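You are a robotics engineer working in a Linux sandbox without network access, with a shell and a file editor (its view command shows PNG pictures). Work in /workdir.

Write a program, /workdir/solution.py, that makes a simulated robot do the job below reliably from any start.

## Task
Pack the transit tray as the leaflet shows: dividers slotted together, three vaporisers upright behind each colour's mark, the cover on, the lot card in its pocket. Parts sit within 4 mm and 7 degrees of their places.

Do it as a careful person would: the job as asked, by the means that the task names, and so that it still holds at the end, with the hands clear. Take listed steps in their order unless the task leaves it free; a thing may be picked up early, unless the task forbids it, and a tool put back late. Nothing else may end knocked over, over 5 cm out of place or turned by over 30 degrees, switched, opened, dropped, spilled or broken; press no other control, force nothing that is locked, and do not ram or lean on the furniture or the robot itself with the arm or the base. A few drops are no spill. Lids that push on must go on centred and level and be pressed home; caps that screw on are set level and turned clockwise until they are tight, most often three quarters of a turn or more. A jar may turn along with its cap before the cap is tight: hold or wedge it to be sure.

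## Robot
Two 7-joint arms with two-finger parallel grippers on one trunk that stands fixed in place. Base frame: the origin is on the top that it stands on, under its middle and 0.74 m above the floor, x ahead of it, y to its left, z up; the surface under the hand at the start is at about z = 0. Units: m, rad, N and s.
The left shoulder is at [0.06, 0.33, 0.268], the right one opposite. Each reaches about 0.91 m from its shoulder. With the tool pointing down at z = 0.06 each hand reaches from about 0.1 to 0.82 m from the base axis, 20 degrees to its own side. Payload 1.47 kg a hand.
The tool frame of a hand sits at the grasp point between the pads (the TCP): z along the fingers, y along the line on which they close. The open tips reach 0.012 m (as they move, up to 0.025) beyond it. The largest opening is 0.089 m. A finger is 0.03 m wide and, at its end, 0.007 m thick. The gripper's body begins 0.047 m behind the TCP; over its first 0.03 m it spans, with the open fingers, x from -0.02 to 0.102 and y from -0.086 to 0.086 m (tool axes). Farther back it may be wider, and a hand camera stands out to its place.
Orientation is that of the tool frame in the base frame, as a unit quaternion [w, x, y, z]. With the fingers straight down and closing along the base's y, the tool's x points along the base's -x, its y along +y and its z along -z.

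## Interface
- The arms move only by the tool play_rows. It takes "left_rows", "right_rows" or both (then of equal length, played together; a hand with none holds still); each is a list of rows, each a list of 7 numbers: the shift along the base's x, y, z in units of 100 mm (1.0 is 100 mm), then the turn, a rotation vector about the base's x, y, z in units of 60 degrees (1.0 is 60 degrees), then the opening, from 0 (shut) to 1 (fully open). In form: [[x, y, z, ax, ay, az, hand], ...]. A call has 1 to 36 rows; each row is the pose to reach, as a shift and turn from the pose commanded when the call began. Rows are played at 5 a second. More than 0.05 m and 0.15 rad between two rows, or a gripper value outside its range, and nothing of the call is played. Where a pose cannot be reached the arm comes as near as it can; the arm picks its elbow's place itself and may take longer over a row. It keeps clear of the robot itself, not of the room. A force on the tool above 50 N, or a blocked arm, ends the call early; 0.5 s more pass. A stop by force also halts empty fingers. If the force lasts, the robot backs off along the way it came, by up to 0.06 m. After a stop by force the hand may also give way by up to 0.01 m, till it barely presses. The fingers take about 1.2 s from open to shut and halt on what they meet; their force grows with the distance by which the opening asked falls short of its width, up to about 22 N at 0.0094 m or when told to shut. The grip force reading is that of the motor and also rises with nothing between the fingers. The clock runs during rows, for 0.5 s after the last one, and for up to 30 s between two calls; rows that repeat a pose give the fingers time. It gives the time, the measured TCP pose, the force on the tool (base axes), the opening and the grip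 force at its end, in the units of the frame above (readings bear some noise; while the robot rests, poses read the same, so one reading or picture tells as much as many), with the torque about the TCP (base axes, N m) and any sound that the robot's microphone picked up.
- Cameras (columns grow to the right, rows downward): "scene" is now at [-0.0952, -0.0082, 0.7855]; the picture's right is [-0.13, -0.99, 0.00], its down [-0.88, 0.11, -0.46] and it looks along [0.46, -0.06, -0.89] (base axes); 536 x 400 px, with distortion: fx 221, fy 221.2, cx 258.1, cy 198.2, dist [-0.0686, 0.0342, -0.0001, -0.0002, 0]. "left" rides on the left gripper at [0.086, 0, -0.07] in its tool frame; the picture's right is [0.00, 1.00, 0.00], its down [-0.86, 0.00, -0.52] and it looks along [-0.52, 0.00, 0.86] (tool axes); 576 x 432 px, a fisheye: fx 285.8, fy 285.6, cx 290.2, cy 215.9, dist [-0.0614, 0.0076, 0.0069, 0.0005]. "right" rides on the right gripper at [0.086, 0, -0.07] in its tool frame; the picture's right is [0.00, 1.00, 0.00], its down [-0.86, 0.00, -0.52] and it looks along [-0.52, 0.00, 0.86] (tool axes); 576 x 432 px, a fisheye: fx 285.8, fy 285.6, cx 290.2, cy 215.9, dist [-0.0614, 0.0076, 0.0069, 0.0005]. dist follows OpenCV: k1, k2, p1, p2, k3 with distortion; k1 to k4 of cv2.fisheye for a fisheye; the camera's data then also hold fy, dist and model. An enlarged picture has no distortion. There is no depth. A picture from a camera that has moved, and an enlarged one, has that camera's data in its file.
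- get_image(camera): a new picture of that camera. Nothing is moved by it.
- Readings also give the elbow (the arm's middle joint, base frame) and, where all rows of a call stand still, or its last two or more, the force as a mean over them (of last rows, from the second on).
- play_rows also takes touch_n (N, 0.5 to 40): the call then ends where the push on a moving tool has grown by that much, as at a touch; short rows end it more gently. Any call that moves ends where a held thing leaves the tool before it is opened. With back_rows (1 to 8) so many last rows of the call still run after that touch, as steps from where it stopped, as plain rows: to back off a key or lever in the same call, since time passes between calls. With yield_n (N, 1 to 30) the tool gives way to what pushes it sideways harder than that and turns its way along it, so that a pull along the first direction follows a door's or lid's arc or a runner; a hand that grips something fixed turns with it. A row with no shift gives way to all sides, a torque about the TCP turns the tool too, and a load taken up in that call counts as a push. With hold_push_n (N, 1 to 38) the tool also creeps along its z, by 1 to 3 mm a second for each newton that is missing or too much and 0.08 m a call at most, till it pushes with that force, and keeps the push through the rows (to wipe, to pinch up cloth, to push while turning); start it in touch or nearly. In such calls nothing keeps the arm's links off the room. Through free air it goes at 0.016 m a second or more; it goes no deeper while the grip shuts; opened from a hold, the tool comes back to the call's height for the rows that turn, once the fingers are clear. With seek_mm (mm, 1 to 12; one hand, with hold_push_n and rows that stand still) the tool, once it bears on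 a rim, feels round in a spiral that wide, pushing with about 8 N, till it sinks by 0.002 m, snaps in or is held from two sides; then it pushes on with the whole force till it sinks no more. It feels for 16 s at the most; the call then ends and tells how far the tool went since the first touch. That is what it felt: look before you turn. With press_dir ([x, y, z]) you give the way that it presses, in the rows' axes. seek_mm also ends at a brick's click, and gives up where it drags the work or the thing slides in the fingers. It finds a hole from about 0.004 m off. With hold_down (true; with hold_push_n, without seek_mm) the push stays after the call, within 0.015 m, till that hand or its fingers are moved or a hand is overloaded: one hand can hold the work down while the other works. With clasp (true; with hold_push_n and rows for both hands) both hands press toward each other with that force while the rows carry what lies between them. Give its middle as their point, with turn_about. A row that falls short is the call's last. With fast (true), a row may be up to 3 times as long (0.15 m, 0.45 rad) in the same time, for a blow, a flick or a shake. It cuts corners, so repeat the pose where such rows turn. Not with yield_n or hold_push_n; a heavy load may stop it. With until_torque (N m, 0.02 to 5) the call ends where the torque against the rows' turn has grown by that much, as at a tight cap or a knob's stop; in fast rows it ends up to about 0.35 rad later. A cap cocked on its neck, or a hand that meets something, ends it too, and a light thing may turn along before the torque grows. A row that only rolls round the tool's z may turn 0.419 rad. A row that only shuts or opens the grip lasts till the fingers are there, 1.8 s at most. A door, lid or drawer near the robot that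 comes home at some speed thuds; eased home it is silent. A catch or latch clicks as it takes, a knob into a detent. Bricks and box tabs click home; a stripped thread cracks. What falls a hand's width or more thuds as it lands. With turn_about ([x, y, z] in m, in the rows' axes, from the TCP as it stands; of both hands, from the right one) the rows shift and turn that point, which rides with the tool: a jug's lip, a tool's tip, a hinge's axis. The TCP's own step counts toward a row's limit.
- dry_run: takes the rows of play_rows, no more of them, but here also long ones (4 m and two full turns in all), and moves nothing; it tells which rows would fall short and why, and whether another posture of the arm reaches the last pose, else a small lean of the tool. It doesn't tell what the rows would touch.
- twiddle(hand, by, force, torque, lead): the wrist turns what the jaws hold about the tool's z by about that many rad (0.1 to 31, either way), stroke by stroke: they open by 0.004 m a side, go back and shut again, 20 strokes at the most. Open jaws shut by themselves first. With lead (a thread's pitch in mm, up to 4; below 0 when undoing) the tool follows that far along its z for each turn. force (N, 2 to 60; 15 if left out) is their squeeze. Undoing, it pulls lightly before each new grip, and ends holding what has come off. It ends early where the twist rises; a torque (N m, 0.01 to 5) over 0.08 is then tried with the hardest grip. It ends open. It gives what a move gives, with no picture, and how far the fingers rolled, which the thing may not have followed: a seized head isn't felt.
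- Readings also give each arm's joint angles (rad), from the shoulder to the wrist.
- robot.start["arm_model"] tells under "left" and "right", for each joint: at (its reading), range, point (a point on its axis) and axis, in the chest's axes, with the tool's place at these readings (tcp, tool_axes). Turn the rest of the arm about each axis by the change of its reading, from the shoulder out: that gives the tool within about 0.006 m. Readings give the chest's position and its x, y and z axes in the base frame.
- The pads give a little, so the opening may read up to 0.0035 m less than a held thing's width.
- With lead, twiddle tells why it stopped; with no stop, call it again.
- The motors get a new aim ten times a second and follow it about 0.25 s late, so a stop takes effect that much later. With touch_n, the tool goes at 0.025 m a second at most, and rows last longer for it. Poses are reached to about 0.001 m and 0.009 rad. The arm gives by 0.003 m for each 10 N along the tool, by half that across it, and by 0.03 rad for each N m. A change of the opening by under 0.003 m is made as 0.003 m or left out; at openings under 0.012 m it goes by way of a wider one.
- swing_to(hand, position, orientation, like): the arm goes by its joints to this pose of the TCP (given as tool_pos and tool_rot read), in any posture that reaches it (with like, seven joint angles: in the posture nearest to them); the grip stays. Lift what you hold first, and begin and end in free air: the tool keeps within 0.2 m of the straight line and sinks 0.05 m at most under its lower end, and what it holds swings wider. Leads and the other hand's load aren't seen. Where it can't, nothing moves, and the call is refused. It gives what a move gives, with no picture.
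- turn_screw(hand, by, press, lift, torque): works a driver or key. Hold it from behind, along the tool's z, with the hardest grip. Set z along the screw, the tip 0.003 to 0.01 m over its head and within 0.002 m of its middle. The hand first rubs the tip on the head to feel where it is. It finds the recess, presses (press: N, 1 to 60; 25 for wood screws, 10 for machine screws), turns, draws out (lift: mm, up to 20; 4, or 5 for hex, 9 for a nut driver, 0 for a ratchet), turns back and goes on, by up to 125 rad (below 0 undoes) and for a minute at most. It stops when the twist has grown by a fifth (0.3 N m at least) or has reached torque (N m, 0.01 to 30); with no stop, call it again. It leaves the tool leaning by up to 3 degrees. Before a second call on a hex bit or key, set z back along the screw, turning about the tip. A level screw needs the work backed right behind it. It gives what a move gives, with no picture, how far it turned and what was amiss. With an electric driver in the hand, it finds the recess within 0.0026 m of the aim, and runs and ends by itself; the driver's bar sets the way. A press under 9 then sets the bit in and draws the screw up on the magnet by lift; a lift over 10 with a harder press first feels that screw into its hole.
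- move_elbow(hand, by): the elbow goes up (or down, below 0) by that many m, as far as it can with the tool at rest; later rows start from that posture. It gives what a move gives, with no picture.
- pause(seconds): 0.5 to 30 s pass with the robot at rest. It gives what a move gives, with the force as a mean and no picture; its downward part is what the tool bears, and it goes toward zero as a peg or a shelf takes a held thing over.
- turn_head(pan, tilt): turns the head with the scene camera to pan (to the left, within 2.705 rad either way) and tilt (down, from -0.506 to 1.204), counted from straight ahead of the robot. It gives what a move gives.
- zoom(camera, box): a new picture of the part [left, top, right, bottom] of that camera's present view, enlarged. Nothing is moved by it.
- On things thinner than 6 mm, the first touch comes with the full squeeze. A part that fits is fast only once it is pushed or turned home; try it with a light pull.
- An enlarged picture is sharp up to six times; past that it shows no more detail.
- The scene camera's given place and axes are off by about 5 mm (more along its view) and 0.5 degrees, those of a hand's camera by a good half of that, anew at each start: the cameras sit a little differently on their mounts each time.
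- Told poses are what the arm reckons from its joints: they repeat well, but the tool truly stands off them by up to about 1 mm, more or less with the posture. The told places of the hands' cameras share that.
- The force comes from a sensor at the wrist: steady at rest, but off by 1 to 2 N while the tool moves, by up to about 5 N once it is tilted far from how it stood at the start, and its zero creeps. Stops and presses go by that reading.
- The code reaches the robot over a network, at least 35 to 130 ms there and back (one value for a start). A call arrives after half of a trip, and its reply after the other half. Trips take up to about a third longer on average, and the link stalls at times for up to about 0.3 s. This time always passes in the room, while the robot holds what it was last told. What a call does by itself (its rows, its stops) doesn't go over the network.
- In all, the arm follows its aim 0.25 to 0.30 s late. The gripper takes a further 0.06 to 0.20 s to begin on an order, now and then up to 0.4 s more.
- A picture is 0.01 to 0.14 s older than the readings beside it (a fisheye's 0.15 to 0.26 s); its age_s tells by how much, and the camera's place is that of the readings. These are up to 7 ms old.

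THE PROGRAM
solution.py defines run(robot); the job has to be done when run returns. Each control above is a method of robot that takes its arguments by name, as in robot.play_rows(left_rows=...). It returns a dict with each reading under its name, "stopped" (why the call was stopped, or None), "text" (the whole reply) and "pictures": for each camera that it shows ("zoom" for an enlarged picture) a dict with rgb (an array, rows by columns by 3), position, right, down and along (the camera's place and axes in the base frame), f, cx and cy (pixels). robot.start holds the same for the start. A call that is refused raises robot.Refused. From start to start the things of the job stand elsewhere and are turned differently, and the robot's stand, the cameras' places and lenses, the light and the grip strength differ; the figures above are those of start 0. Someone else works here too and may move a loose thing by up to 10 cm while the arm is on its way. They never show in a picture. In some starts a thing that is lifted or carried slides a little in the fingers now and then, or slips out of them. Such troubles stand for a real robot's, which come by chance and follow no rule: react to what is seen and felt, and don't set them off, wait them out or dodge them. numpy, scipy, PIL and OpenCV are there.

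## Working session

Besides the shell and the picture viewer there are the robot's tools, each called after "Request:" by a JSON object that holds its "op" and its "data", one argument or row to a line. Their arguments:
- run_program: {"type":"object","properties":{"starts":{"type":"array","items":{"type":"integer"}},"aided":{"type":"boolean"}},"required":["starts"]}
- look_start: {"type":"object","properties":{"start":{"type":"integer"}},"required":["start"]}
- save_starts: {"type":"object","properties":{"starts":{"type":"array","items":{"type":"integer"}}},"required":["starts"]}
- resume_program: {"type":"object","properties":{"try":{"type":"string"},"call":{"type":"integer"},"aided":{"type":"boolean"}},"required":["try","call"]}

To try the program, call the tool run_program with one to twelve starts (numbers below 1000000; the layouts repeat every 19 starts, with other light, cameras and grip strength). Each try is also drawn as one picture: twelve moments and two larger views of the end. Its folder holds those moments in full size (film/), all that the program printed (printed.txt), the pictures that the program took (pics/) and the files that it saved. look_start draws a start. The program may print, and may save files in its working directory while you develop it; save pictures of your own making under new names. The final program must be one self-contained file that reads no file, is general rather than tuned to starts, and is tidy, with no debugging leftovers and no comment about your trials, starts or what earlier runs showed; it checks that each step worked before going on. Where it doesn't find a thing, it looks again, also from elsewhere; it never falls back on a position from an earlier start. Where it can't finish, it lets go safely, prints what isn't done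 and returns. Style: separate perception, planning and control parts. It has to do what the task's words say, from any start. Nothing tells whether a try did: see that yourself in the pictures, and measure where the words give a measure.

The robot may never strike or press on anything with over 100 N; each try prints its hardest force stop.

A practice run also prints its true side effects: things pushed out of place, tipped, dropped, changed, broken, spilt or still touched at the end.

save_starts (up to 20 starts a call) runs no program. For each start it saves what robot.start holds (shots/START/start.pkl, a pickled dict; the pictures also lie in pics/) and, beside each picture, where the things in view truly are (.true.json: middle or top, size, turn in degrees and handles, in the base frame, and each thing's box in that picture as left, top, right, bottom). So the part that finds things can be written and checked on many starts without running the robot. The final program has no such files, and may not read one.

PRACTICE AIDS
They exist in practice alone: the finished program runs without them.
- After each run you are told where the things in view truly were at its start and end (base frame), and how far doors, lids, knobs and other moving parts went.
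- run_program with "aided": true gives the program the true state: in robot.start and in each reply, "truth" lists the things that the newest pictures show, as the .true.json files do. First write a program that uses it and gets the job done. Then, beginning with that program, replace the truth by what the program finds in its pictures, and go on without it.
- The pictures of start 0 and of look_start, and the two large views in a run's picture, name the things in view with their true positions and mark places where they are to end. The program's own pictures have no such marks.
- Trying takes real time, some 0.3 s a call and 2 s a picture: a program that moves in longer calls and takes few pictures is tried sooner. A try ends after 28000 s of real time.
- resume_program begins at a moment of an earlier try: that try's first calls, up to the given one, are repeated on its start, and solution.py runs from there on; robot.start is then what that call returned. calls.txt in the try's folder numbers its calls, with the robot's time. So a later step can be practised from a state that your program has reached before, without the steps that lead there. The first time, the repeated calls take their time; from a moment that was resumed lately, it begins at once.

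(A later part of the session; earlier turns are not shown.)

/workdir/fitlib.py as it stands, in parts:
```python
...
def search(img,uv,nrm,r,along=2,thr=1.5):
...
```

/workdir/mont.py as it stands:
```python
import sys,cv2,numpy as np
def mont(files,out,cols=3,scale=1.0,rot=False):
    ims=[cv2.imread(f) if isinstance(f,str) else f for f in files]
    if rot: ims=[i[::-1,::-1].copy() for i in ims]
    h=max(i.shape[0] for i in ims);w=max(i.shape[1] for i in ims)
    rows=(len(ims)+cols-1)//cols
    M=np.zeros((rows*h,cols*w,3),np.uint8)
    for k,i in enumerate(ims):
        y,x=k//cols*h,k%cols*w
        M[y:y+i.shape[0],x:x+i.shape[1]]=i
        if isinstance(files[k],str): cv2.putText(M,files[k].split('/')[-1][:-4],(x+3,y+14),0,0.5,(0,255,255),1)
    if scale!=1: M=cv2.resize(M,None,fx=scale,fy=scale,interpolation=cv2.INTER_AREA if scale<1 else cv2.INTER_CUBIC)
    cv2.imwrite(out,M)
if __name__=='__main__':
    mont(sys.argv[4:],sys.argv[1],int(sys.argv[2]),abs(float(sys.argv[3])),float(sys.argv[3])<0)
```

```bash
cd /workdir && cat src/c_stray.py; ls runs/033_start110/o0[6-9]*
```

```text
# =============================================================================
# Perception: parts that have fallen and lie anyhow
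# =============================================================================

Setting = namedtuple("Setting", "known alike")      # blocks: of all known things, of those of one colour


def paint(kind, colour):
    """The name of a part's colour."""
    return colour if kind is VAPORISER else {CARD.name: "yellow", COVER.name: "blue"}.get(kind.name, "brown")


def passes_for(colour, sought):
    return colour == sought or (sought == "brown" and colour in ("orange", "yellow"))


def painted_points(kind):
    """Points that fill the coloured bulk of a part."""
    x, y = kind.half
    if kind is VAPORISER:
        across = [(-x + 2, 0), (x - 2, 0), (-8, -y + 2), (8, -y + 2), (-8, y - 2), (8, y - 2)]
        points = [(*spot, z) for spot in across for z in (2, 9, 20, 32, 44, 56, 66, 82, 88)]
        points += [(u, 0, z) for u in (-8, 8) for z in (99, 103, 107)]
    elif kind is COVER:
        points = block(24, 6, (101, 117)).lattice(4)
    else:
        points = [(u, 0, z) for u in np.linspace(1.5 - x, x - 1.5, 14) for z in (1.5, kind.height - 1.5)]
        points += [(u, 0, z) for u in (1.5 - x, -0.7 * x, 0.15 * x, 0.7 * x, x - 1.5)
                   for z in np.linspace(7, kind.height - 7, 6)]
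    return np.array(points, float)


class Hull:
    """For each cell of a region, how well the views that reach it agree on a part's colour (-1 to 1).

    Known blocks hide what lies behind them, and those that are alike in
    colour account for the pixels that they cover. Each coloured pixel is
    widened to slack pixels, so that thin things don't fall between the cells.
    """

    def __init__(self, views, kind, colour, setting, region, cell, slack=1):
        self.low, self.cell, self.eyes = region.low, cell, np.array([view.eye for view in views])
        self.kind, self.centre = kind, painted_points(kind).mean(0)
        self.points = painted_points(kind) - self.centre
        xs, ys, zs = (np.arange(a, b, cell) for a, b in zip(region.low, region.high))
        votes, weights = np.zeros((2, len(zs), len(xs), len(ys)), np.float32)
        for view in views:
            depth = view.depth(view.hand + setting.known)
            evidence = 2 * cv2.dilate(view.colour(paint(kind, colour)), np.ones((slack, slack))) - 1
            evidence[(view.depth(setting.alike) < FAR) & (evidence > 0)] = 0.0
            for k, z in enumerate(zs):
                grid = np.stack(np.meshgrid(xs, ys, [z], indexing="ij"), -1)[:, :, 0]
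                pixels, span = view.project(grid), np.linalg.norm(grid - view.eye, axis=-1)
                weight = (span < sample(depth, pixels) + 2) * view.lens.covers(pixels, 2) * (250.0 / span) ** 3
                votes[k] += weight * sample(evidence, pixels)
                weights[k] += weight
        self.values = np.moveaxis(votes / (weights + 0.06), 0, -1)

    def blobs(self, count):
        """The middles of patches of the colour that are about as large as a part."""
        filled = ramp(self.values, 0.25, 0.55)
        thickness = np.minimum(filled.sum(2), 8.0) / 3
        near, wide = (cv2.GaussianBlur(thickness, (0, 0), size / self.cell, borderType=cv2.BORDER_REPLICATE)
                      for size in (14.0, 45.0))
        mass, cells = near - 1.3 * wide, np.moveaxis(np.indices(near.shape), 0, -1)
        for _ in range(count):
            if mass.max() < 0.06:
                break
            peak = np.unravel_index(mass.argmax(), mass.shape)
            apart = np.linalg.norm(cells - peak, axis=-1) * self.cell
            yield self.low + self.cell * np.r_[peak, filled[apart < 25].sum(0).argmax()]
            mass[apart < 60] = 0.0

    def fill(self, turns, centres):
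        """How well the part fills the colour at these turns and places, the better the more of it shows."""
        spots = turns @ self.points.T + centres[..., None]
        cells = np.moveaxis((spots - self.low[:, None]) / self.cell, -2, 0)
        inside = map_coordinates(self.values, cells, order=1, cval=-1.0) - ramp(spots[..., 2, :], 0.0, -4.0)
        sights = self.eyes - centres.reshape(-1, 3).mean(0)
        spans, faces = np.linalg.norm(sights, axis=1), 1.0 / (np.ptp(self.points, axis=0) + 3.0)
        shown = np.average(abs(sights / spans[:, None] @ turns) @ faces, -1, spans ** -3) / faces.max()
        return inside.mean(-1) * shown ** 0.3

    def score(self, pose):
        return float(self.fill(pose[None, :3, :3], moved(pose, [self.centre]))[0])

    def lay(self, near, walkers=40):
        """Distinct poses near a point at which the part fills the colour best, the best first."""
        dice, each = np.random.default_rng(0), np.arange(walkers)
        turns, centres = np.tile(np.eye(3), (walkers, 1, 1)), near + dice.normal(size=(walkers, 3)) * (14, 14, 8)
        for stride in np.r_[3.0, 1.0, np.geomspace(0.6, 0.015, 22)]:
            steps = dice.normal(size=(walkers, 100, 6)) * stride * np.linspace(0, 1, 100)[:, None]
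            spins = Rotation.from_rotvec(steps[..., 3:].reshape(-1, 3)).as_matrix().reshape(walkers, -1, 3, 3)
            tried = spins @ turns[:, None], centres[:, None] + steps[..., :3] * min(40.0, 20.0 / stride)
            merit = self.fill(*tried)
            turns, centres = (value[each, merit.argmax(1)] for value in tried)
        kept = []
        for k in np.argsort(-merit.max(1)):
            if all(np.linalg.norm(centres[k] - centres[j]) > 8 or abs((turns[k] * turns[j]).sum(0)).min() < 0.96
                   for j in kept):
                kept.append(k)
        return [shift(*centres[k]) @ turn(*Rotation.from_matrix(turns[k]).as_rotvec()) @ shift(*-self.centre)
                for k in kept]


def spot_strays(views, kind, colour, setting, tray):
    """Rough poses at which a fallen part may lie, on the bench or on the tray's load, the likeliest first."""
    x, y = tray[:2, 3]
    found, poses = [], []
    for region, count in ((block((0, 640), (y - 400, y + 520), (0, 150)), 14),
                          (block((x - 130, x + 130), (y - 150, y + 150), (110, 240)), 1)):
        hull = Hull(views, kind, colour, setting, region, 4.0, 3)
        found += [Fit(pose, hull.score(pose)) for pose in (hull.lay(blob, 16)[0] for blob in hull.blobs(count))]
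    for pose, score in sorted(found, key=lambda fit: 0.2 * ramp(distance(fit.pose, tray), 250.0, 600.0) - fit.quality):
        if score > 0.2 and all(np.linalg.norm(middle_of(kind, pose) - middle_of(kind, other)) > 20 for other in poses):
            poses.append(pose)
    return poses


def turned_over(kind, pose, *rotation):
    """The pose of a part that is turned about its middle."""
    return pose @ shift(z=kind.height / 2) @ turn(*rotation) @ shift(z=-kind.height / 2)


def fit_lying(views, kind, guess, clutter):
    """The pose of a part in any attitude, by its edges."""
    def pose(p):
        return turned_over(kind, guess @ shift(*p[:3]), *p[3:])

    views = [view for view in views
             if len(visible_edges(view, kind.shape, inverse(view.camera) @ guess, view.hand + clutter)[0]) >= 25]
    if len(views) < 2:
        return Fit(guess, 0.0)
    values, qualities = settle(views, kind.shape, lambda p, v: inverse(v.camera) @ pose(p),
                               (4.0, 4.0, 4.0, 0.12, 0.12, 0.12), clutter, first=(5.0, 4.0, 3.0))
    return Fit(pose(values), np.mean(qualities))


def lettering(views, card):
    """The contrast that the views in front of a card show where its lettering should be."""
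    spots, contrast = block(22, (-1.2, -1.2), (27, 45)).at(card).lattice(12), 0.0
    for view in views:
        shown = spots[~hidden(spots, view.eye, view.hand)]
        if moved(inverse(card), view.eye)[1] < -25.0 and len(shown) > len(spots) / 2:
            light = np.log(sample(view.smooth, view.project(shown)[None])[..., 1])
            contrast = max(contrast, np.percentile(light, 80) - np.percentile(light, 15))
    return contrast


def locate(views, kind, colour, guess, setting, in_hand=False):
    """The exact pose of a part near a rough one, from close views."""
    points = painted_points(kind)
    centre, reach = moved(guess, points.mean(0)), np.ptp(points, axis=0).max() / 2 + 35
    region = Box(np.eye(4), np.maximum(centre - reach, (-FAR, -FAR, -2.5)), centre + reach)
    hull = Hull(views, kind, colour, setting, region, 2.5)
    starts = [guess] + hull.lay(centre)[:5]
    if kind is COVER:
        handle = moved(starts[1], hull.centre) - hull.centre
        starts = [on_table(*handle[:2], heading(starts[1]) + yaw, handle[2]) for yaw in around(0.1, 0.05)]
    elif kind is not CARD:
        starts += [turned_over(kind, start, np.pi) for start in starts]
    if in_hand and kind is not CARD:        # it can't have turned end over end
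        starts = [start for start in starts if start[:3, 2] @ guess[:3, 2] > 0.5]
    fits = [fit_lying(views, kind, start, setting.known) for start in starts]
    pose, quality = max(fits, key=lambda fit: fit.quality * (hull.score(fit.pose) + 0.1))
    ways = [pose] + [turned_over(kind, pose, *np.pi * axis) for axis in np.eye(3)[0 if kind is CARD else 2:]]
    ways.sort(key=lambda way: np.linalg.norm(rotation_between(way, guess)))
    pose = max(ways, key=lambda way: max(lettering(views, way), 0.1)) if kind is CARD else ways[0]
    return Fit(pose, quality * ramp(hull.score(pose), 0.0, 0.25))


def at_rest(kind, pose):
    """A part's pose with a side flat on the bench, if it's nearly so."""
    axis = abs(pose[2, :3]).argmax()
    up, middle = pose[:3, axis] * np.sign(pose[2, axis]), middle_of(kind, pose)
    flat = (shift(*middle[:2], (*kind.half, kind.height / 2)[axis]) @ turn(*np.cross(up, (0, 0, 1)))
            @ shift(*-middle) @ pose)
    corners = bulk(kind)[0].lattice()
    return flat if abs(moved(flat, corners) - moved(pose, corners)).max() < 3.0 else pose


runs/033_start110/o0606_confirm112.jpg
runs/033_start110/o0614_examine114.jpg
runs/033_start110/o0672_seek123.jpg
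runs/033_start110/o0672_seek124.jpg
runs/033_start110/o0672_seek125.jpg
runs/033_start110/o0672_seek126.jpg
runs/033_start110/o0738_seek136.jpg
runs/033_start110/o0738_seek137.jpg
runs/033_start110/o0738_seek138.jpg
runs/033_start110/o0738_seek139.jpg
runs/033_start110/o0803_seek149.jpg
runs/033_start110/o0803_seek150.jpg
runs/033_start110/o0803_seek151.jpg
runs/033_start110/o0803_seek152.jpg
runs/033_start110/o0832_seek154.jpg
runs/033_start110/o0832_seek155.jpg
runs/033_start110/o0832_seek156.jpg
runs/033_start110/o0847_sight157.jpg
runs/033_start110/o0853_sight158.jpg
runs/033_start110/o0914_seek167.jpg
runs/033_start110/o0914_seek168.jpg
runs/033_start110/o0914_seek169.jpg
runs/033_start110/o0914_seek170.jpg
runs/033_start110/o0939_seek171.jpg
runs/033_start110/o0939_seek172.jpg
runs/033_start110/o0939_seek173.jpg
runs/033_start110/o0939_seek174.jpg
runs/033_start110/o0959_sight176.jpg
runs/033_start110/o0971_card177.jpg
runs/033_start110/o0981_confirm178.jpg
```

```bash
cd /workdir && cat src/b_shapes.py
```

```text
# =============================================================================
# The things of the job and the hand
# =============================================================================

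PITCH_X, PITCH_Y = 42.6, 28.6           # of the tray's cells
FLOOR, LEDGE, RIM = 3.5, 23.4, 37.8     # heights of the tray
GROOVE_TOP = 35.0                       # where the grooves' mouths narrow to their width
POCKET_X, POCKET_TOP = 103.5, 21.6
RACK_FLOOR, RACK_PITCH = 3.9, 24.0
COLOURS = ("pink", "orange", "white", "teal")

FINGERTIP = 24.7                        # beyond the TCP, at narrow openings
FULL_OPENING = 88.8
POINT_DOWN = turn(x=np.pi)              # tool z down, hand camera towards +x
CAMERA_MOUNT = shift(86.0, 0.0, -70.0) @ turn(y=-0.5439) @ turn(z=np.pi / 2)


class Shape:
    """The edges of a rigid thing as sample points, and the blocks that fill it."""

    def __init__(self):
        self.points, self.tangents, self.facing = (np.zeros((0, 3)) for _ in range(3))
        self.columns, self.solids = [], []

    def add(self, points, tangents, facing):
        self.points = np.vstack([self.points, points])
        self.tangents = np.vstack([self.tangents, np.broadcast_to(tangents, points.shape)])
        self.facing = np.vstack([self.facing, np.broadcast_to(facing, points.shape)])

    def line(self, start, end, step=4.0, facing=(0, 0, 0)):
        """A straight edge; with facing, it shows only from that side."""
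        start, span = np.array(start, float), np.subtract(end, start)
        count = max(1, round(np.linalg.norm(span) / step))
        self.add(start + np.outer((np.arange(count) + 0.5) / count, span),
                 span / np.linalg.norm(span), facing)

    def frame(self, x, y, z, corner, step=4.0):
        """The four straight sides of a level rectangle."""
        (x0, x1), (y0, y1) = x, y
        for side in (y0, y1):
            self.line((x0 + corner, side, z), (x1 - corner, side, z), step)
        for side in (x0, x1):
            self.line((side, y0 + corner, z), (side, y1 - corner, z), step / 2)

    def ring(self, a, b, radius, z, slope, step=1.5):
        """A level rounded rectangle under a face whose normal rises by slope."""
        points, normals = rounded_outline(a, b, radius, step)
        self.add(np.c_[points, np.full(len(points), z)],
                 np.c_[-normals[:, 1], normals[:, 0], np.zeros(len(points))],
                 np.c_[normals * np.cos(slope), np.full(len(points), np.sin(slope))])

    def column(self, a, b, radius, z0, z1, step=2.0):
        """An upright rounded prism, whose outline depends on where it is seen from."""
        self.columns.append((rounded_outline(a, b, radius, 0.3)[0], np.arange(z0, z1, step)))

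    def seen_from(self, eye):
        """The edge points that show from a place in the thing's frame, with tangents."""
        shows = ((eye - self.points) * self.facing).sum(1) >= 0
        points, tangents = [self.points[shows]], [self.tangents[shows]]
        for outline, heights in self.columns:
            ray = outline - eye[:2]
            bearing = np.arctan2(ray[:, 0] * eye[1] - ray[:, 1] * eye[0], -ray @ eye[:2])
            if np.ptp(bearing) < 2.0:
                for limb in outline[[bearing.argmin(), bearing.argmax()]]:
                    points.append(np.c_[np.tile(limb, (len(heights), 1)), heights])
                    tangents.append(np.tile([0.0, 0.0, 1.0], (len(heights), 1)))
        points, tangents = np.vstack(points), np.vstack(tangents)
        ray = eye - points
        ray /= np.linalg.norm(ray, axis=1, keepdims=True)
        shows = ~hidden(points + 0.3 * ray, eye, self.solids) & (abs((ray * tangents).sum(1)) < 0.97)
        return points[shows], tangents[shows]


def rounded_outline(a, b, radius, step):
    """Points round a rounded rectangle and their outward normals."""
    points, normals = [], []
    for quarter, (sx, sy) in enumerate([(1, 1), (-1, 1), (-1, -1), (1, -1)]):
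        centre = np.array([sx * (a - radius), sy * (b - radius)])
        count = max(1, round(radius * np.pi / 2 / step))
        for angle in (quarter + (np.arange(count) + 0.5) / count) * np.pi / 2:
            normals.append(np.array([np.cos(angle), np.sin(angle)]))
            points.append(centre + radius * normals[-1])
        angle = (quarter + 1) * np.pi / 2
        normal = np.array([np.cos(angle), np.sin(angle)])
        length = 2 * ((a, b)[quarter % 2] - radius)
        count = round(length / step)
        for along in (np.arange(count) + 0.5) * length / max(count, 1):
            normals.append(normal)
            points.append(centre + radius * normal + along * np.array([-normal[1], normal[0]]))
    return np.array(points), np.array(normals)


def between_notches(half_length, notches, half_width):
    """The stretches of an edge that its notches leave."""
    ends = [-half_length] + [n + s * half_width for n in notches for s in (-1, 1)] + [half_length]
    return list(zip(ends[::2], ends[1::2]))


def tray_shape(dividers=()):
    """The tray, with the crests of the dividers in it, each given as a kind and a pose."""
    shape = Shape()
    for (kind, seat), side in itertools.product(dividers, (-1, 1)):
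        for a, b in between_notches(kind.half[0], (-PITCH_X, 0.0, PITCH_X) if kind is LONG else (), 4.0):
            shape.line(*moved(seat, [(end, side * kind.half[1], kind.height + 0.1) for end in (a, b)]),
                       6.0 if kind is LONG else 3.0)
    x, y = 83.9, 41.6
    grooves_x, grooves_y = (-PITCH_X, 0.0, PITCH_X), (-PITCH_Y / 2, PITCH_Y / 2)
    for side in (-1, 1):
        for z in (RIM, FLOOR):
            for a, b in between_notches(x - 1.5, grooves_x, 5.0):
                shape.line((a, side * y, z), (b, side * y, z), 6.0)
            for a, b in between_notches(y - 1.5, grooves_y, 5.0):
                shape.line((side * x, a, z), (side * x, b, z), 3.0)
        for edge in (-1.7, 1.7):
            for groove in grooves_x:
                shape.line((groove + edge, side * y, 8), (groove + edge, side * y, 34), 6.0)
            for groove in grooves_y:
                shape.line((side * x, groove + edge, 8), (side * x, groove + edge, 34), 6.0)
        for out, z, outside in ((7.0, RIM, 1), (8.1, RIM - 1.1, -1)):      # the rim's chamfer
            shape.line((-x, side * (y + out), z), (x, side * (y + out), z), 6.0, (0, side * outside, 0))
            shape.line((side * (x + out), -y, z), (side * (x + out), y, z), 3.0, (side * outside, 0, 0))
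    for z in (0.0, LEDGE):
        shape.frame((-96.5, 96.5), (-54.2, 54.2), z, 6.0)
    for side in (-1, 1):
        shape.line((98, side * 36.2, POCKET_TOP), (108, side * 36.2, POCKET_TOP), 2.0)
    shape.line((110.8, -33, POCKET_TOP), (110.8, 33, POCKET_TOP), 2.0)
    shape.line((110.5, -33, 0), (110.5, 33, 0), 2.0)
    for side in (-1, 1):
        shape.solids += [
            block(sorted((side * (x + 0.3), side * 91.0)), 48.7, (-5, RIM - 0.3)),
            block(91.0, sorted((side * (y + 0.3), side * 48.7)), (-5, RIM - 0.3)),
            block(sorted((side * (x + 0.3), side * 96.2)), 53.9, (-5, LEDGE - 0.3)),
            block(96.2, sorted((side * (y + 0.3), side * 53.9)), (-5, LEDGE - 0.3))]
    shape.solids += [block(90.0, 50.0, (-5, FLOOR - 0.3)),
                     block((96.0, 110.2), 35.8, (-5, POCKET_TOP - 0.3))]
    return shape


def plate_shape(length, thickness, height, slots=(), slots_up=True):
    shape = Shape()
    x, y = length / 2, thickness / 2
    upper, lower = (slots, ()) if slots_up else ((), slots)
    for side in (-1, 1):
        for a, b in between_notches(x - 1.0, upper, 4.0):
            shape.line((a, side * y, height), (b, side * y, height), 4.0)
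        for a, b in between_notches(x - 2.0, lower, 4.0):
            shape.line((a, side * y, 0), (b, side * y, 0), 4.0, facing=(0, side, 0))
        shape.line((side * x, -0.7, height), (side * x, 0.7, height), 0.14)
        shape.line((side * x, -0.7, 0), (side * x, 0.7, 0), 0.2, facing=(side, 0, 0))
        for slot in upper:
            shape.line((slot + side * 3.2, -0.6, height), (slot + side * 3.2, 0.6, height), 0.3)
        for face in (-y, y):
            shape.line((side * x, face, 4), (side * x, face, height - 1), 3.0)
            for slot in slots:
                z0, z1 = (26, height - 3) if slots_up else (3, 20)
                shape.line((slot + side * 1.7, face, z0), (slot + side * 1.7, face, z1), 2.5, facing=(0, face, 0))
    shape.solids = [block(x - 0.1, y - 0.1, (0.1, height - 0.1))]
    return shape


def vaporiser_shape():
    shape = Shape()
    up = np.pi / 2
    shape.ring(4.05, 1.45, 1.44, 109.3, up, 0.6)        # the slot in the mouthpiece
    shape.ring(10.0, 4.0, 3.5, 109.3, up)
    shape.ring(11.3, 5.3, 5.0, 96.9, 0.0)
    shape.ring(18.6, 11.8, 9.0, 91.2, 0.8)
    for z in (71.7, 77.0):                              # the band
        shape.ring(19.0, 12.0, 9.0, z, 0.0)
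    shape.ring(19.0, 12.0, 9.0, 0.8, 0.0)
    shape.column(19.0, 12.0, 9.0, 6.0, 90.0, 3.0)
    shape.column(11.3, 5.3, 5.0, 99.0, 107.5, 1.5)
    shape.solids = [block(18.6, 5.0, (0.5, 90.5)), block(12.0, 11.6, (0.5, 90.5)),
                    block(16.1, 9.1, (0.5, 90.5)), block(9.5, 3.8, (90, 109.0))]
    return shape


def load_shape():
    """The mouthpieces of a full tray, which show through the cover when the tray does not."""
    shape, one = Shape(), Shape()
    one.ring(4.05, 1.45, 1.44, FLOOR + 109.3, np.pi / 2, 1.0)
    for column, row in itertools.product((-1.5, -0.5, 0.5, 1.5), (-1, 0, 1)):
        shape.add(one.points + (column * PITCH_X, row * PITCH_Y, 0), one.tangents, one.facing)
    return shape


def covered_shape():
    """What shows clearly of the tray once the cover is on: its foot, the card's pocket and the mouthpieces."""
    shape, tray = load_shape(), tray_shape()
    outside = (tray.points[:, 2] == 0) | (tray.points[:, 0] > 97)
    shape.add(tray.points[outside], tray.tangents[outside], tray.facing[outside])
    for x, z in ((POCKET_X - 1.7, POCKET_TOP - 2.0), (POCKET_X + 2.8, POCKET_TOP)):      # the slit
        shape.line((x, -30, z), (x, 30, z), 1.0)
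    for y in (-31.3, 31.3):
        shape.line((POCKET_X - 1.0, y, POCKET_TOP - 1.0), (POCKET_X + 2.0, y, POCKET_TOP - 1.0), 0.25)
    shape.solids = [block(96.2, 53.9, (-5, LEDGE)), block((96.0, 110.2), 35.8, (-5, POCKET_TOP - 2.5)),
                    block(29.0, 9.0, (LEDGE + 95.0, LEDGE + 120.0))]
    return shape


def cover_shape():
    shape = Shape()
    shape.frame((-95.5, 95.5), (-53.2, 53.2), 95.7, 5.0)
    for side in (-1, 1):
        shape.line((-90, side * 53.2, 0), (90, side * 53.2, 0), facing=(0, side, 0))
        shape.line((side * 95.5, -48, 0), (side * 95.5, 48, 0), facing=(side, 0, 0))
    shape.ring(28.0, 8.0, 6.2, 119.2, np.pi / 2, 3.0)   # the handle
    shape.ring(28.0, 8.0, 6.2, 99.0, 0.0, 3.0)
    shape.column(28.0, 8.0, 6.2, 101.0, 117.0)
    shape.solids = [block(26.0, 6.0, (99.0, 119.0))]
    return shape


# half: half the size along x and y; grip_z: the height of the fingertips on
# the part; width: its thickness there.
Kind = namedtuple("Kind", "name shape half height grip_z width")
LONG = Kind("long divider", plate_shape(175.8, 2.6, 46.0, (-PITCH_X, 0.0, PITCH_X)),
            (87.9, 1.3), 46.0, 20.0, 2.6)
SHORT = Kind("short divider", plate_shape(91.2, 2.6, 46.0, (-PITCH_Y / 2, PITCH_Y / 2), False),
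             (45.6, 1.3), 46.0, 29.0, 2.6)
CARD = Kind("lot card", plate_shape(60.0, 2.4, 52.0), (30.0, 1.2), 52.0, 45.0, 2.4)
VAPORISER = Kind("vaporiser", vaporiser_shape(), (19.0, 12.0), 109.3, 99.0, 10.6)
COVER = Kind("cover", cover_shape(), (95.5, 53.2), 119.2, 103.0, 16.0)
TRAY, LOAD, COVERED = tray_shape(), load_shape(), covered_shape()
TRAY_BLOCK = block((-97, 111), 55, (0, 50))
RACK_BLOCKS = [block(x, (-15, 135), (0, z)) for x, z in ((34, RACK_FLOOR), ((-28, -20), 18), ((20, 28), 18))]
RACK_END = 150.0
BOARDS = [block((0, 150), y, (0, 300)).at(shift(x) @ turn(y=0.52))      # lean back; from the rack's far end
          for x, y in ((0.0, (-1000, 260)), (-130.0, (440, 1000)))]
BENCH = block(2000, 2000, (-100, 0))
RACK_ORDER = (LONG, LONG, SHORT, SHORT, SHORT, CARD)


def slot(rack, index):
    return rack @ shift(0, index * RACK_PITCH, RACK_FLOOR)


def bulk(kind, margin=0.0):
    """Blocks that enclose a part."""
    x, y = kind.half[0] + margin, kind.half[1] + margin
    if kind is VAPORISER:
        return [block(x, y, (0, 94.0 + margin)), block(11.3 + margin, 5.3 + margin, (90, 109.3 + margin))]
    if kind is COVER:
        return [block(x, y, (0, 99.0 + margin)), block(28 + margin, 8 + margin, (90, 119.2 + margin))]
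    return [block(x, y, (0, kind.height))]


def middle_of(kind, pose):
    return moved(pose, (0, 0, kind.height / 2))


def fingertip(opening):
    """How far the fingers, which swing on links, reach beyond the TCP."""
    return FINGERTIP - 54.7 + np.sqrt(54.7 ** 2 - max(0.0, opening / 2 - 9.4) ** 2)


def hand_blocks(opening):
    """Blocks that enclose the fingers, their links and the palm, in the tool frame."""
    gap, tip = opening / 2, fingertip(opening)
    blocks = [block(24.0, 52.0, (-77, -46))]
    for side in (-1, 1):
        blocks += [block(16.5, sorted((side * gap, side * (gap + 7))), (tip - 43, tip + 0.7)),
                   block(11.0, sorted((side * gap, side * (gap + 13.5))), (tip - 43, tip - 7)),
                   block(11.0, sorted((side * (gap - 1), side * (gap + 20))), (-50, tip - 41)),
                   block(11.0, sorted((side * gap, side * (gap + 50))), (-75, tip - 52))]
    return blocks


WRIST_BLOCKS = [block(40.0, 54.0, (-210, -77)), block((68, 112), 20.0, (-110, -62)),
                block((-59, -30), 22.0, (-123, -78))]
```

```bash
cd /workdir && R=runs/033_start110; python3 mont.py v/x.png 4 0.8 $R/o0832_seek15*.jpg $R/o0847_sight157.jpg $R/o0853_sight158.jpg $R/o0939_seek17*.jpg $R/o0959_sight176.jpg $R/o0971_card177.jpg $R/o0981_confirm178.jpg; cat dev.py | head -60
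```

```text
import glob,pickle,sys,time,types,json,os
import numpy as np,cv2,mont
src=''.join(open(f).read() for f in sorted(glob.glob('/workdir/src/[a-y]_*.py')))
open('/workdir/core.py','w').write(src)
from core import *
np.set_printoptions(precision=2,suppress=True,linewidth=200)
def tool_of(pic,pos):
    C=np.eye(4);C[:3,:3]=Rotation.from_matrix(np.c_[pic['right'],pic['down'],pic['along']]).as_matrix()
    T=C@inverse(CAMERA_MOUNT);T[:3,3]=np.array(pos)*1e3;return T
def survey_views(s):
    return [View(p,tool_of(p,st[c+'_tool_pos']),st[c+'_grip_width']*1e3,CAMERA_MOUNT,bench_colour(p['rgb'])) for c,p,st in pickle.load(open(f'/workdir/runs/006_start{s}/log.pkl','rb'))]
def xyt(p): return np.r_[p[:2,3],np.degrees(heading(p))]
def overlay(view,items,sc=1.0,gain=1.2,text=''):
    im=cv2.resize(np.clip(view.rgb[:,:,::-1]*float(gain),0,255).astype(np.uint8),None,fx=sc,fy=sc,interpolation=cv2.INTER_CUBIC)
    for shape,pose,clutter in items:
        pts,px,nr,scale=visible_edges(view,shape,inverse(view.camera)@pose,view.hand+list(clutter))
        if not len(px): continue
        off,_=nearest_edges(view,px,nr,max(1.8,0.6*np.median(scale)))
        for (u,v),o,s in zip((px+0.5)*sc-0.5,off,scale):
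            cv2.circle(im,(int(u*16),int(v*16)),16,(0,255,0) if abs(o)<max(0.7,0.35*s) else (0,0,255),-1,cv2.LINE_AA,4)
    cv2.putText(im,text,(3,14),0,0.5,(0,255,255),1)
    return im

KINDS={k.name:k for k in(LONG,SHORT,CARD,VAPORISER,COVER)}
def recs(run,tag=None): return [r for r in pickle.load(open(f'/workdir/runs/{run}/rec.pkl','rb')) if tag is None or r['tag'] in tag.split(',')]
def rview(r,mount=None):
    p=dict(r['pic'],rgb=cv2.imdecode(np.frombuffer(r['pic']['rgb'],np.uint8),1))
    return View(p,r['tool'],r['opening'],inverse(r['tool'])@r['camera'] if mount is None else mount,r['bench'])
def rscene(r):
    st=r['state'];sc=Scene();sc.tray=st['tray'];sc.loose=[Part(KINDS[n],p,*c) for n,p,*c in st['loose']];sc.rack=st.get('rack')
    if st.get('boards'): sc.boards=[Box(*b) for b in st['boards']]
    elif sc.rack is not None: sc.furnish(sc.rack)
    if st['marks']:
        sc.places=packing_list(st['marks'])
        for p,f in zip(sc.places,st['filled']): p.filled=f
    return sc
def tw(p): return np.r_[p[:3,3],np.degrees(rotation_between(np.eye(4),p))]
```

View /workdir/v/x.png

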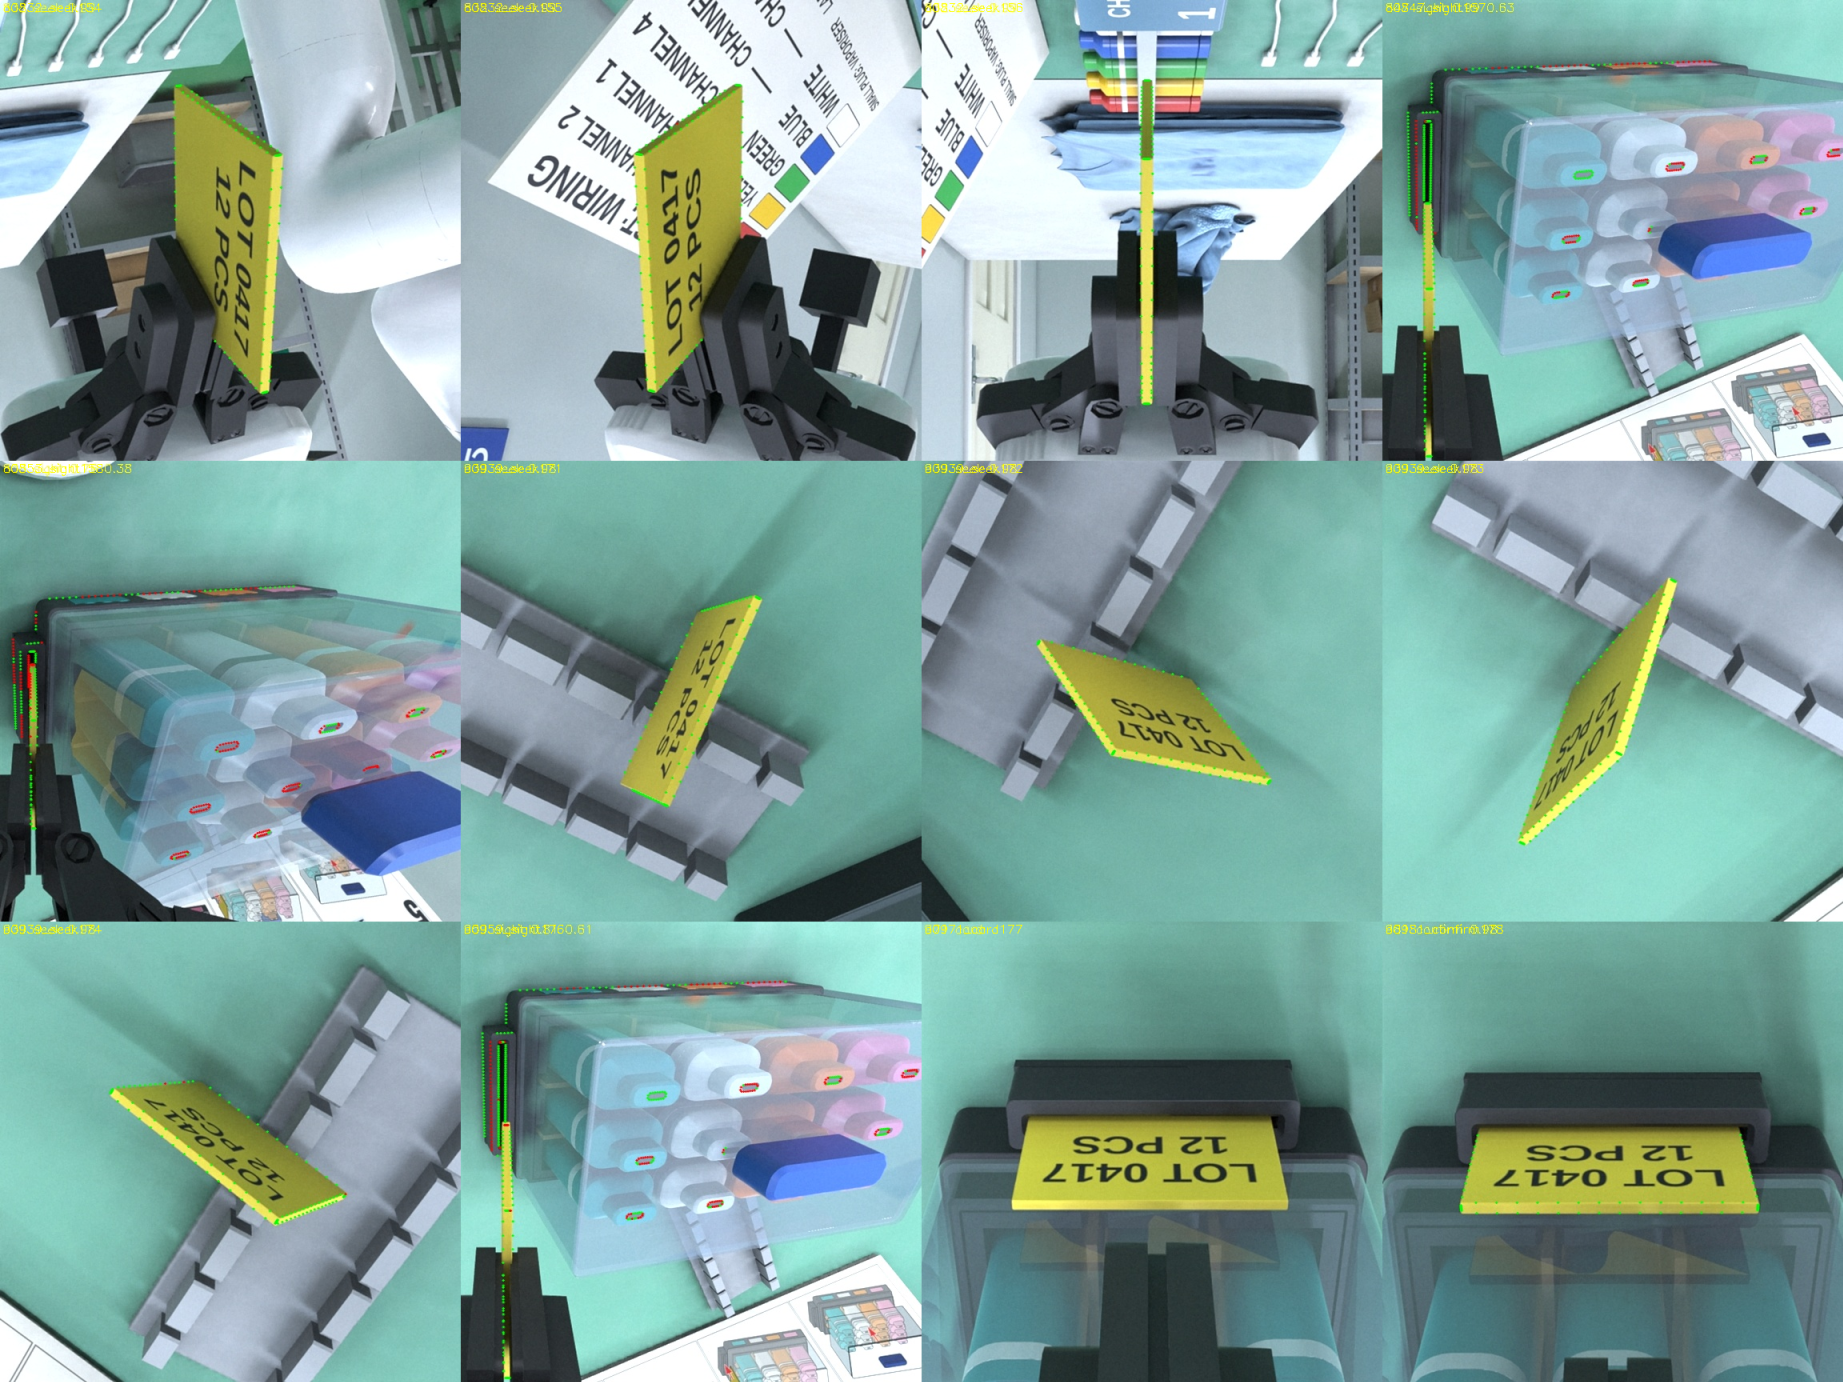

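```bash
cd /workdir && for b in 010 015 016 033; do for r in runs/${b}_*; do awk -v r=$r '/=====/{k=$0; sub(/.*===== /,"",k)} /gripped/{g=$0; sub(/.*gripped/,"",g)} /STOP.*left the tool/{s=$0; sub(/.*stopped/,"",s); print r, k, "|", g, "|", substr(s,1,30)}' $r/log.txt; done; done; grep -h "sight hold" runs/033_*/log.txt | python3 -c "
import sys,re,numpy as np
H=[list(map(float,re.search(r'hold \[(.*?)\]',l).group(1).split())) for l in sys.stdin]
H=np.array(H);print(len(H),np.abs(H).max(0),np.percentile(abs(H),95,axis=0))"
```

```text
runs/010_start19 long divider |  2.4 16.9 [ 0.1  0.3 -0.3] |  in row 5 (right hand): the he
runs/010_start19 pink vaporiser |  10.8 19.8 [-0.4  0.3  0.1] |  in row 5 (right hand): the he
runs/010_start20 long divider |  2.3 24.9 [0.5 0.3 0.3] |  in row 5 (left hand): the hel
runs/010_start20 long divider |  2.3 25.4 [-0.4  0.   0. ] |  in row 5 (left hand): the hel
runs/010_start21 long divider |  2.3 24.8 [-0.4  0.   0.4] |  in row 5 (left hand): the hel
runs/010_start21 pink vaporiser |  10.8 27.7 [-0.3  0.   0.2] |  in row 6 (left hand): the hel
runs/010_start26 long divider |  2.3 24.6 [ 0.1  0.1 -0.1] |  in row 7 (left hand): the hel
runs/010_start36 short divider |  2.3 24.4 [ 0.9 -0.6  0.4] |  in row 13 (right hand): the h
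runs/015_start38 teal vaporiser |  10.7 27.8 [-0.6 -0.5 -0.1] |  in row 20 (left hand): the he
runs/015_start44 orange vaporiser |  10.8 27.2 [ 0.3 -0.4  0. ] |  in row 6 (right hand): the he
runs/015_start44 orange vaporiser |  10.8 27.8 [ 0.3 -0.1 -0.2] |  in row 6 (right hand): the he
runs/015_start49 short divider |  2.4 24.4 [-0.2  0.   0.2] |  in row 6 (left hand): the hel
runs/016_start60 orange vaporiser |  10.8 27.9 [0.  0.  0.2] |  in row 5 (left hand): the hel
runs/016_start60 teal vaporiser |  10.8 28.1 [ 0.1 -0.3  0.2] |  in row 5 (left hand): the hel
runs/016_start75 orange vaporiser |  10.9 24.7 [-0.1  0.   0.8] |  in row 7 (left hand): the hel
runs/016_start75 white vaporiser |  10.9 25.4 [ 0.  -0.1  0.4] |  in row 6 (left hand): the hel
runs/016_start75 white vaporiser |  10.9 25.3 [-0.1  0.   0.7] |  in row 5 (left hand): the hel
runs/033_start106 short divider |  2.4 24.3 [0.9 0.  0.7] |  in row 6 (left hand): the hel
runs/033_start106 orange vaporiser |  10.8 27.8 [-0.1  0.5  0.7] |  in row 5 (left hand): the hel
runs/033_start106 white vaporiser |  10.8 28.0 [-0.1  0.3  1.2] |  in row 4 (left hand): the hel
runs/033_start109 lot card |  2.4 24.8 [-0.3 -2.2  0.6] |  in row 5 (right hand): the he
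runs/033_start110 long divider |  2.3 25.0 [-0.4  0.1 -0.1] |  in row 5 (right hand): the he
runs/033_start110 orange vaporiser |  10.9 27.8 [ 0.2  0.6 -0.6] |  in row 7 (right hand): the he
runs/033_start110 lot card |  2.3 24.8 [ 0.3  0.4 -0.4] |  in row 7 (right hand): the he
runs/033_start110 lot card |  2.3 24.8 [ 0.3  0.4 -0.4] |  in row 1 (left hand): the hel
runs/033_start110 lot card |  52.1 27.1 [-0.2  0.5  2.7] |  in row 7 (right hand): the he
293 [1.  1.1 5.6 0.8 1.1 0.4] [0.7 0.5 0.2 0.3 0.1 0.1]
```

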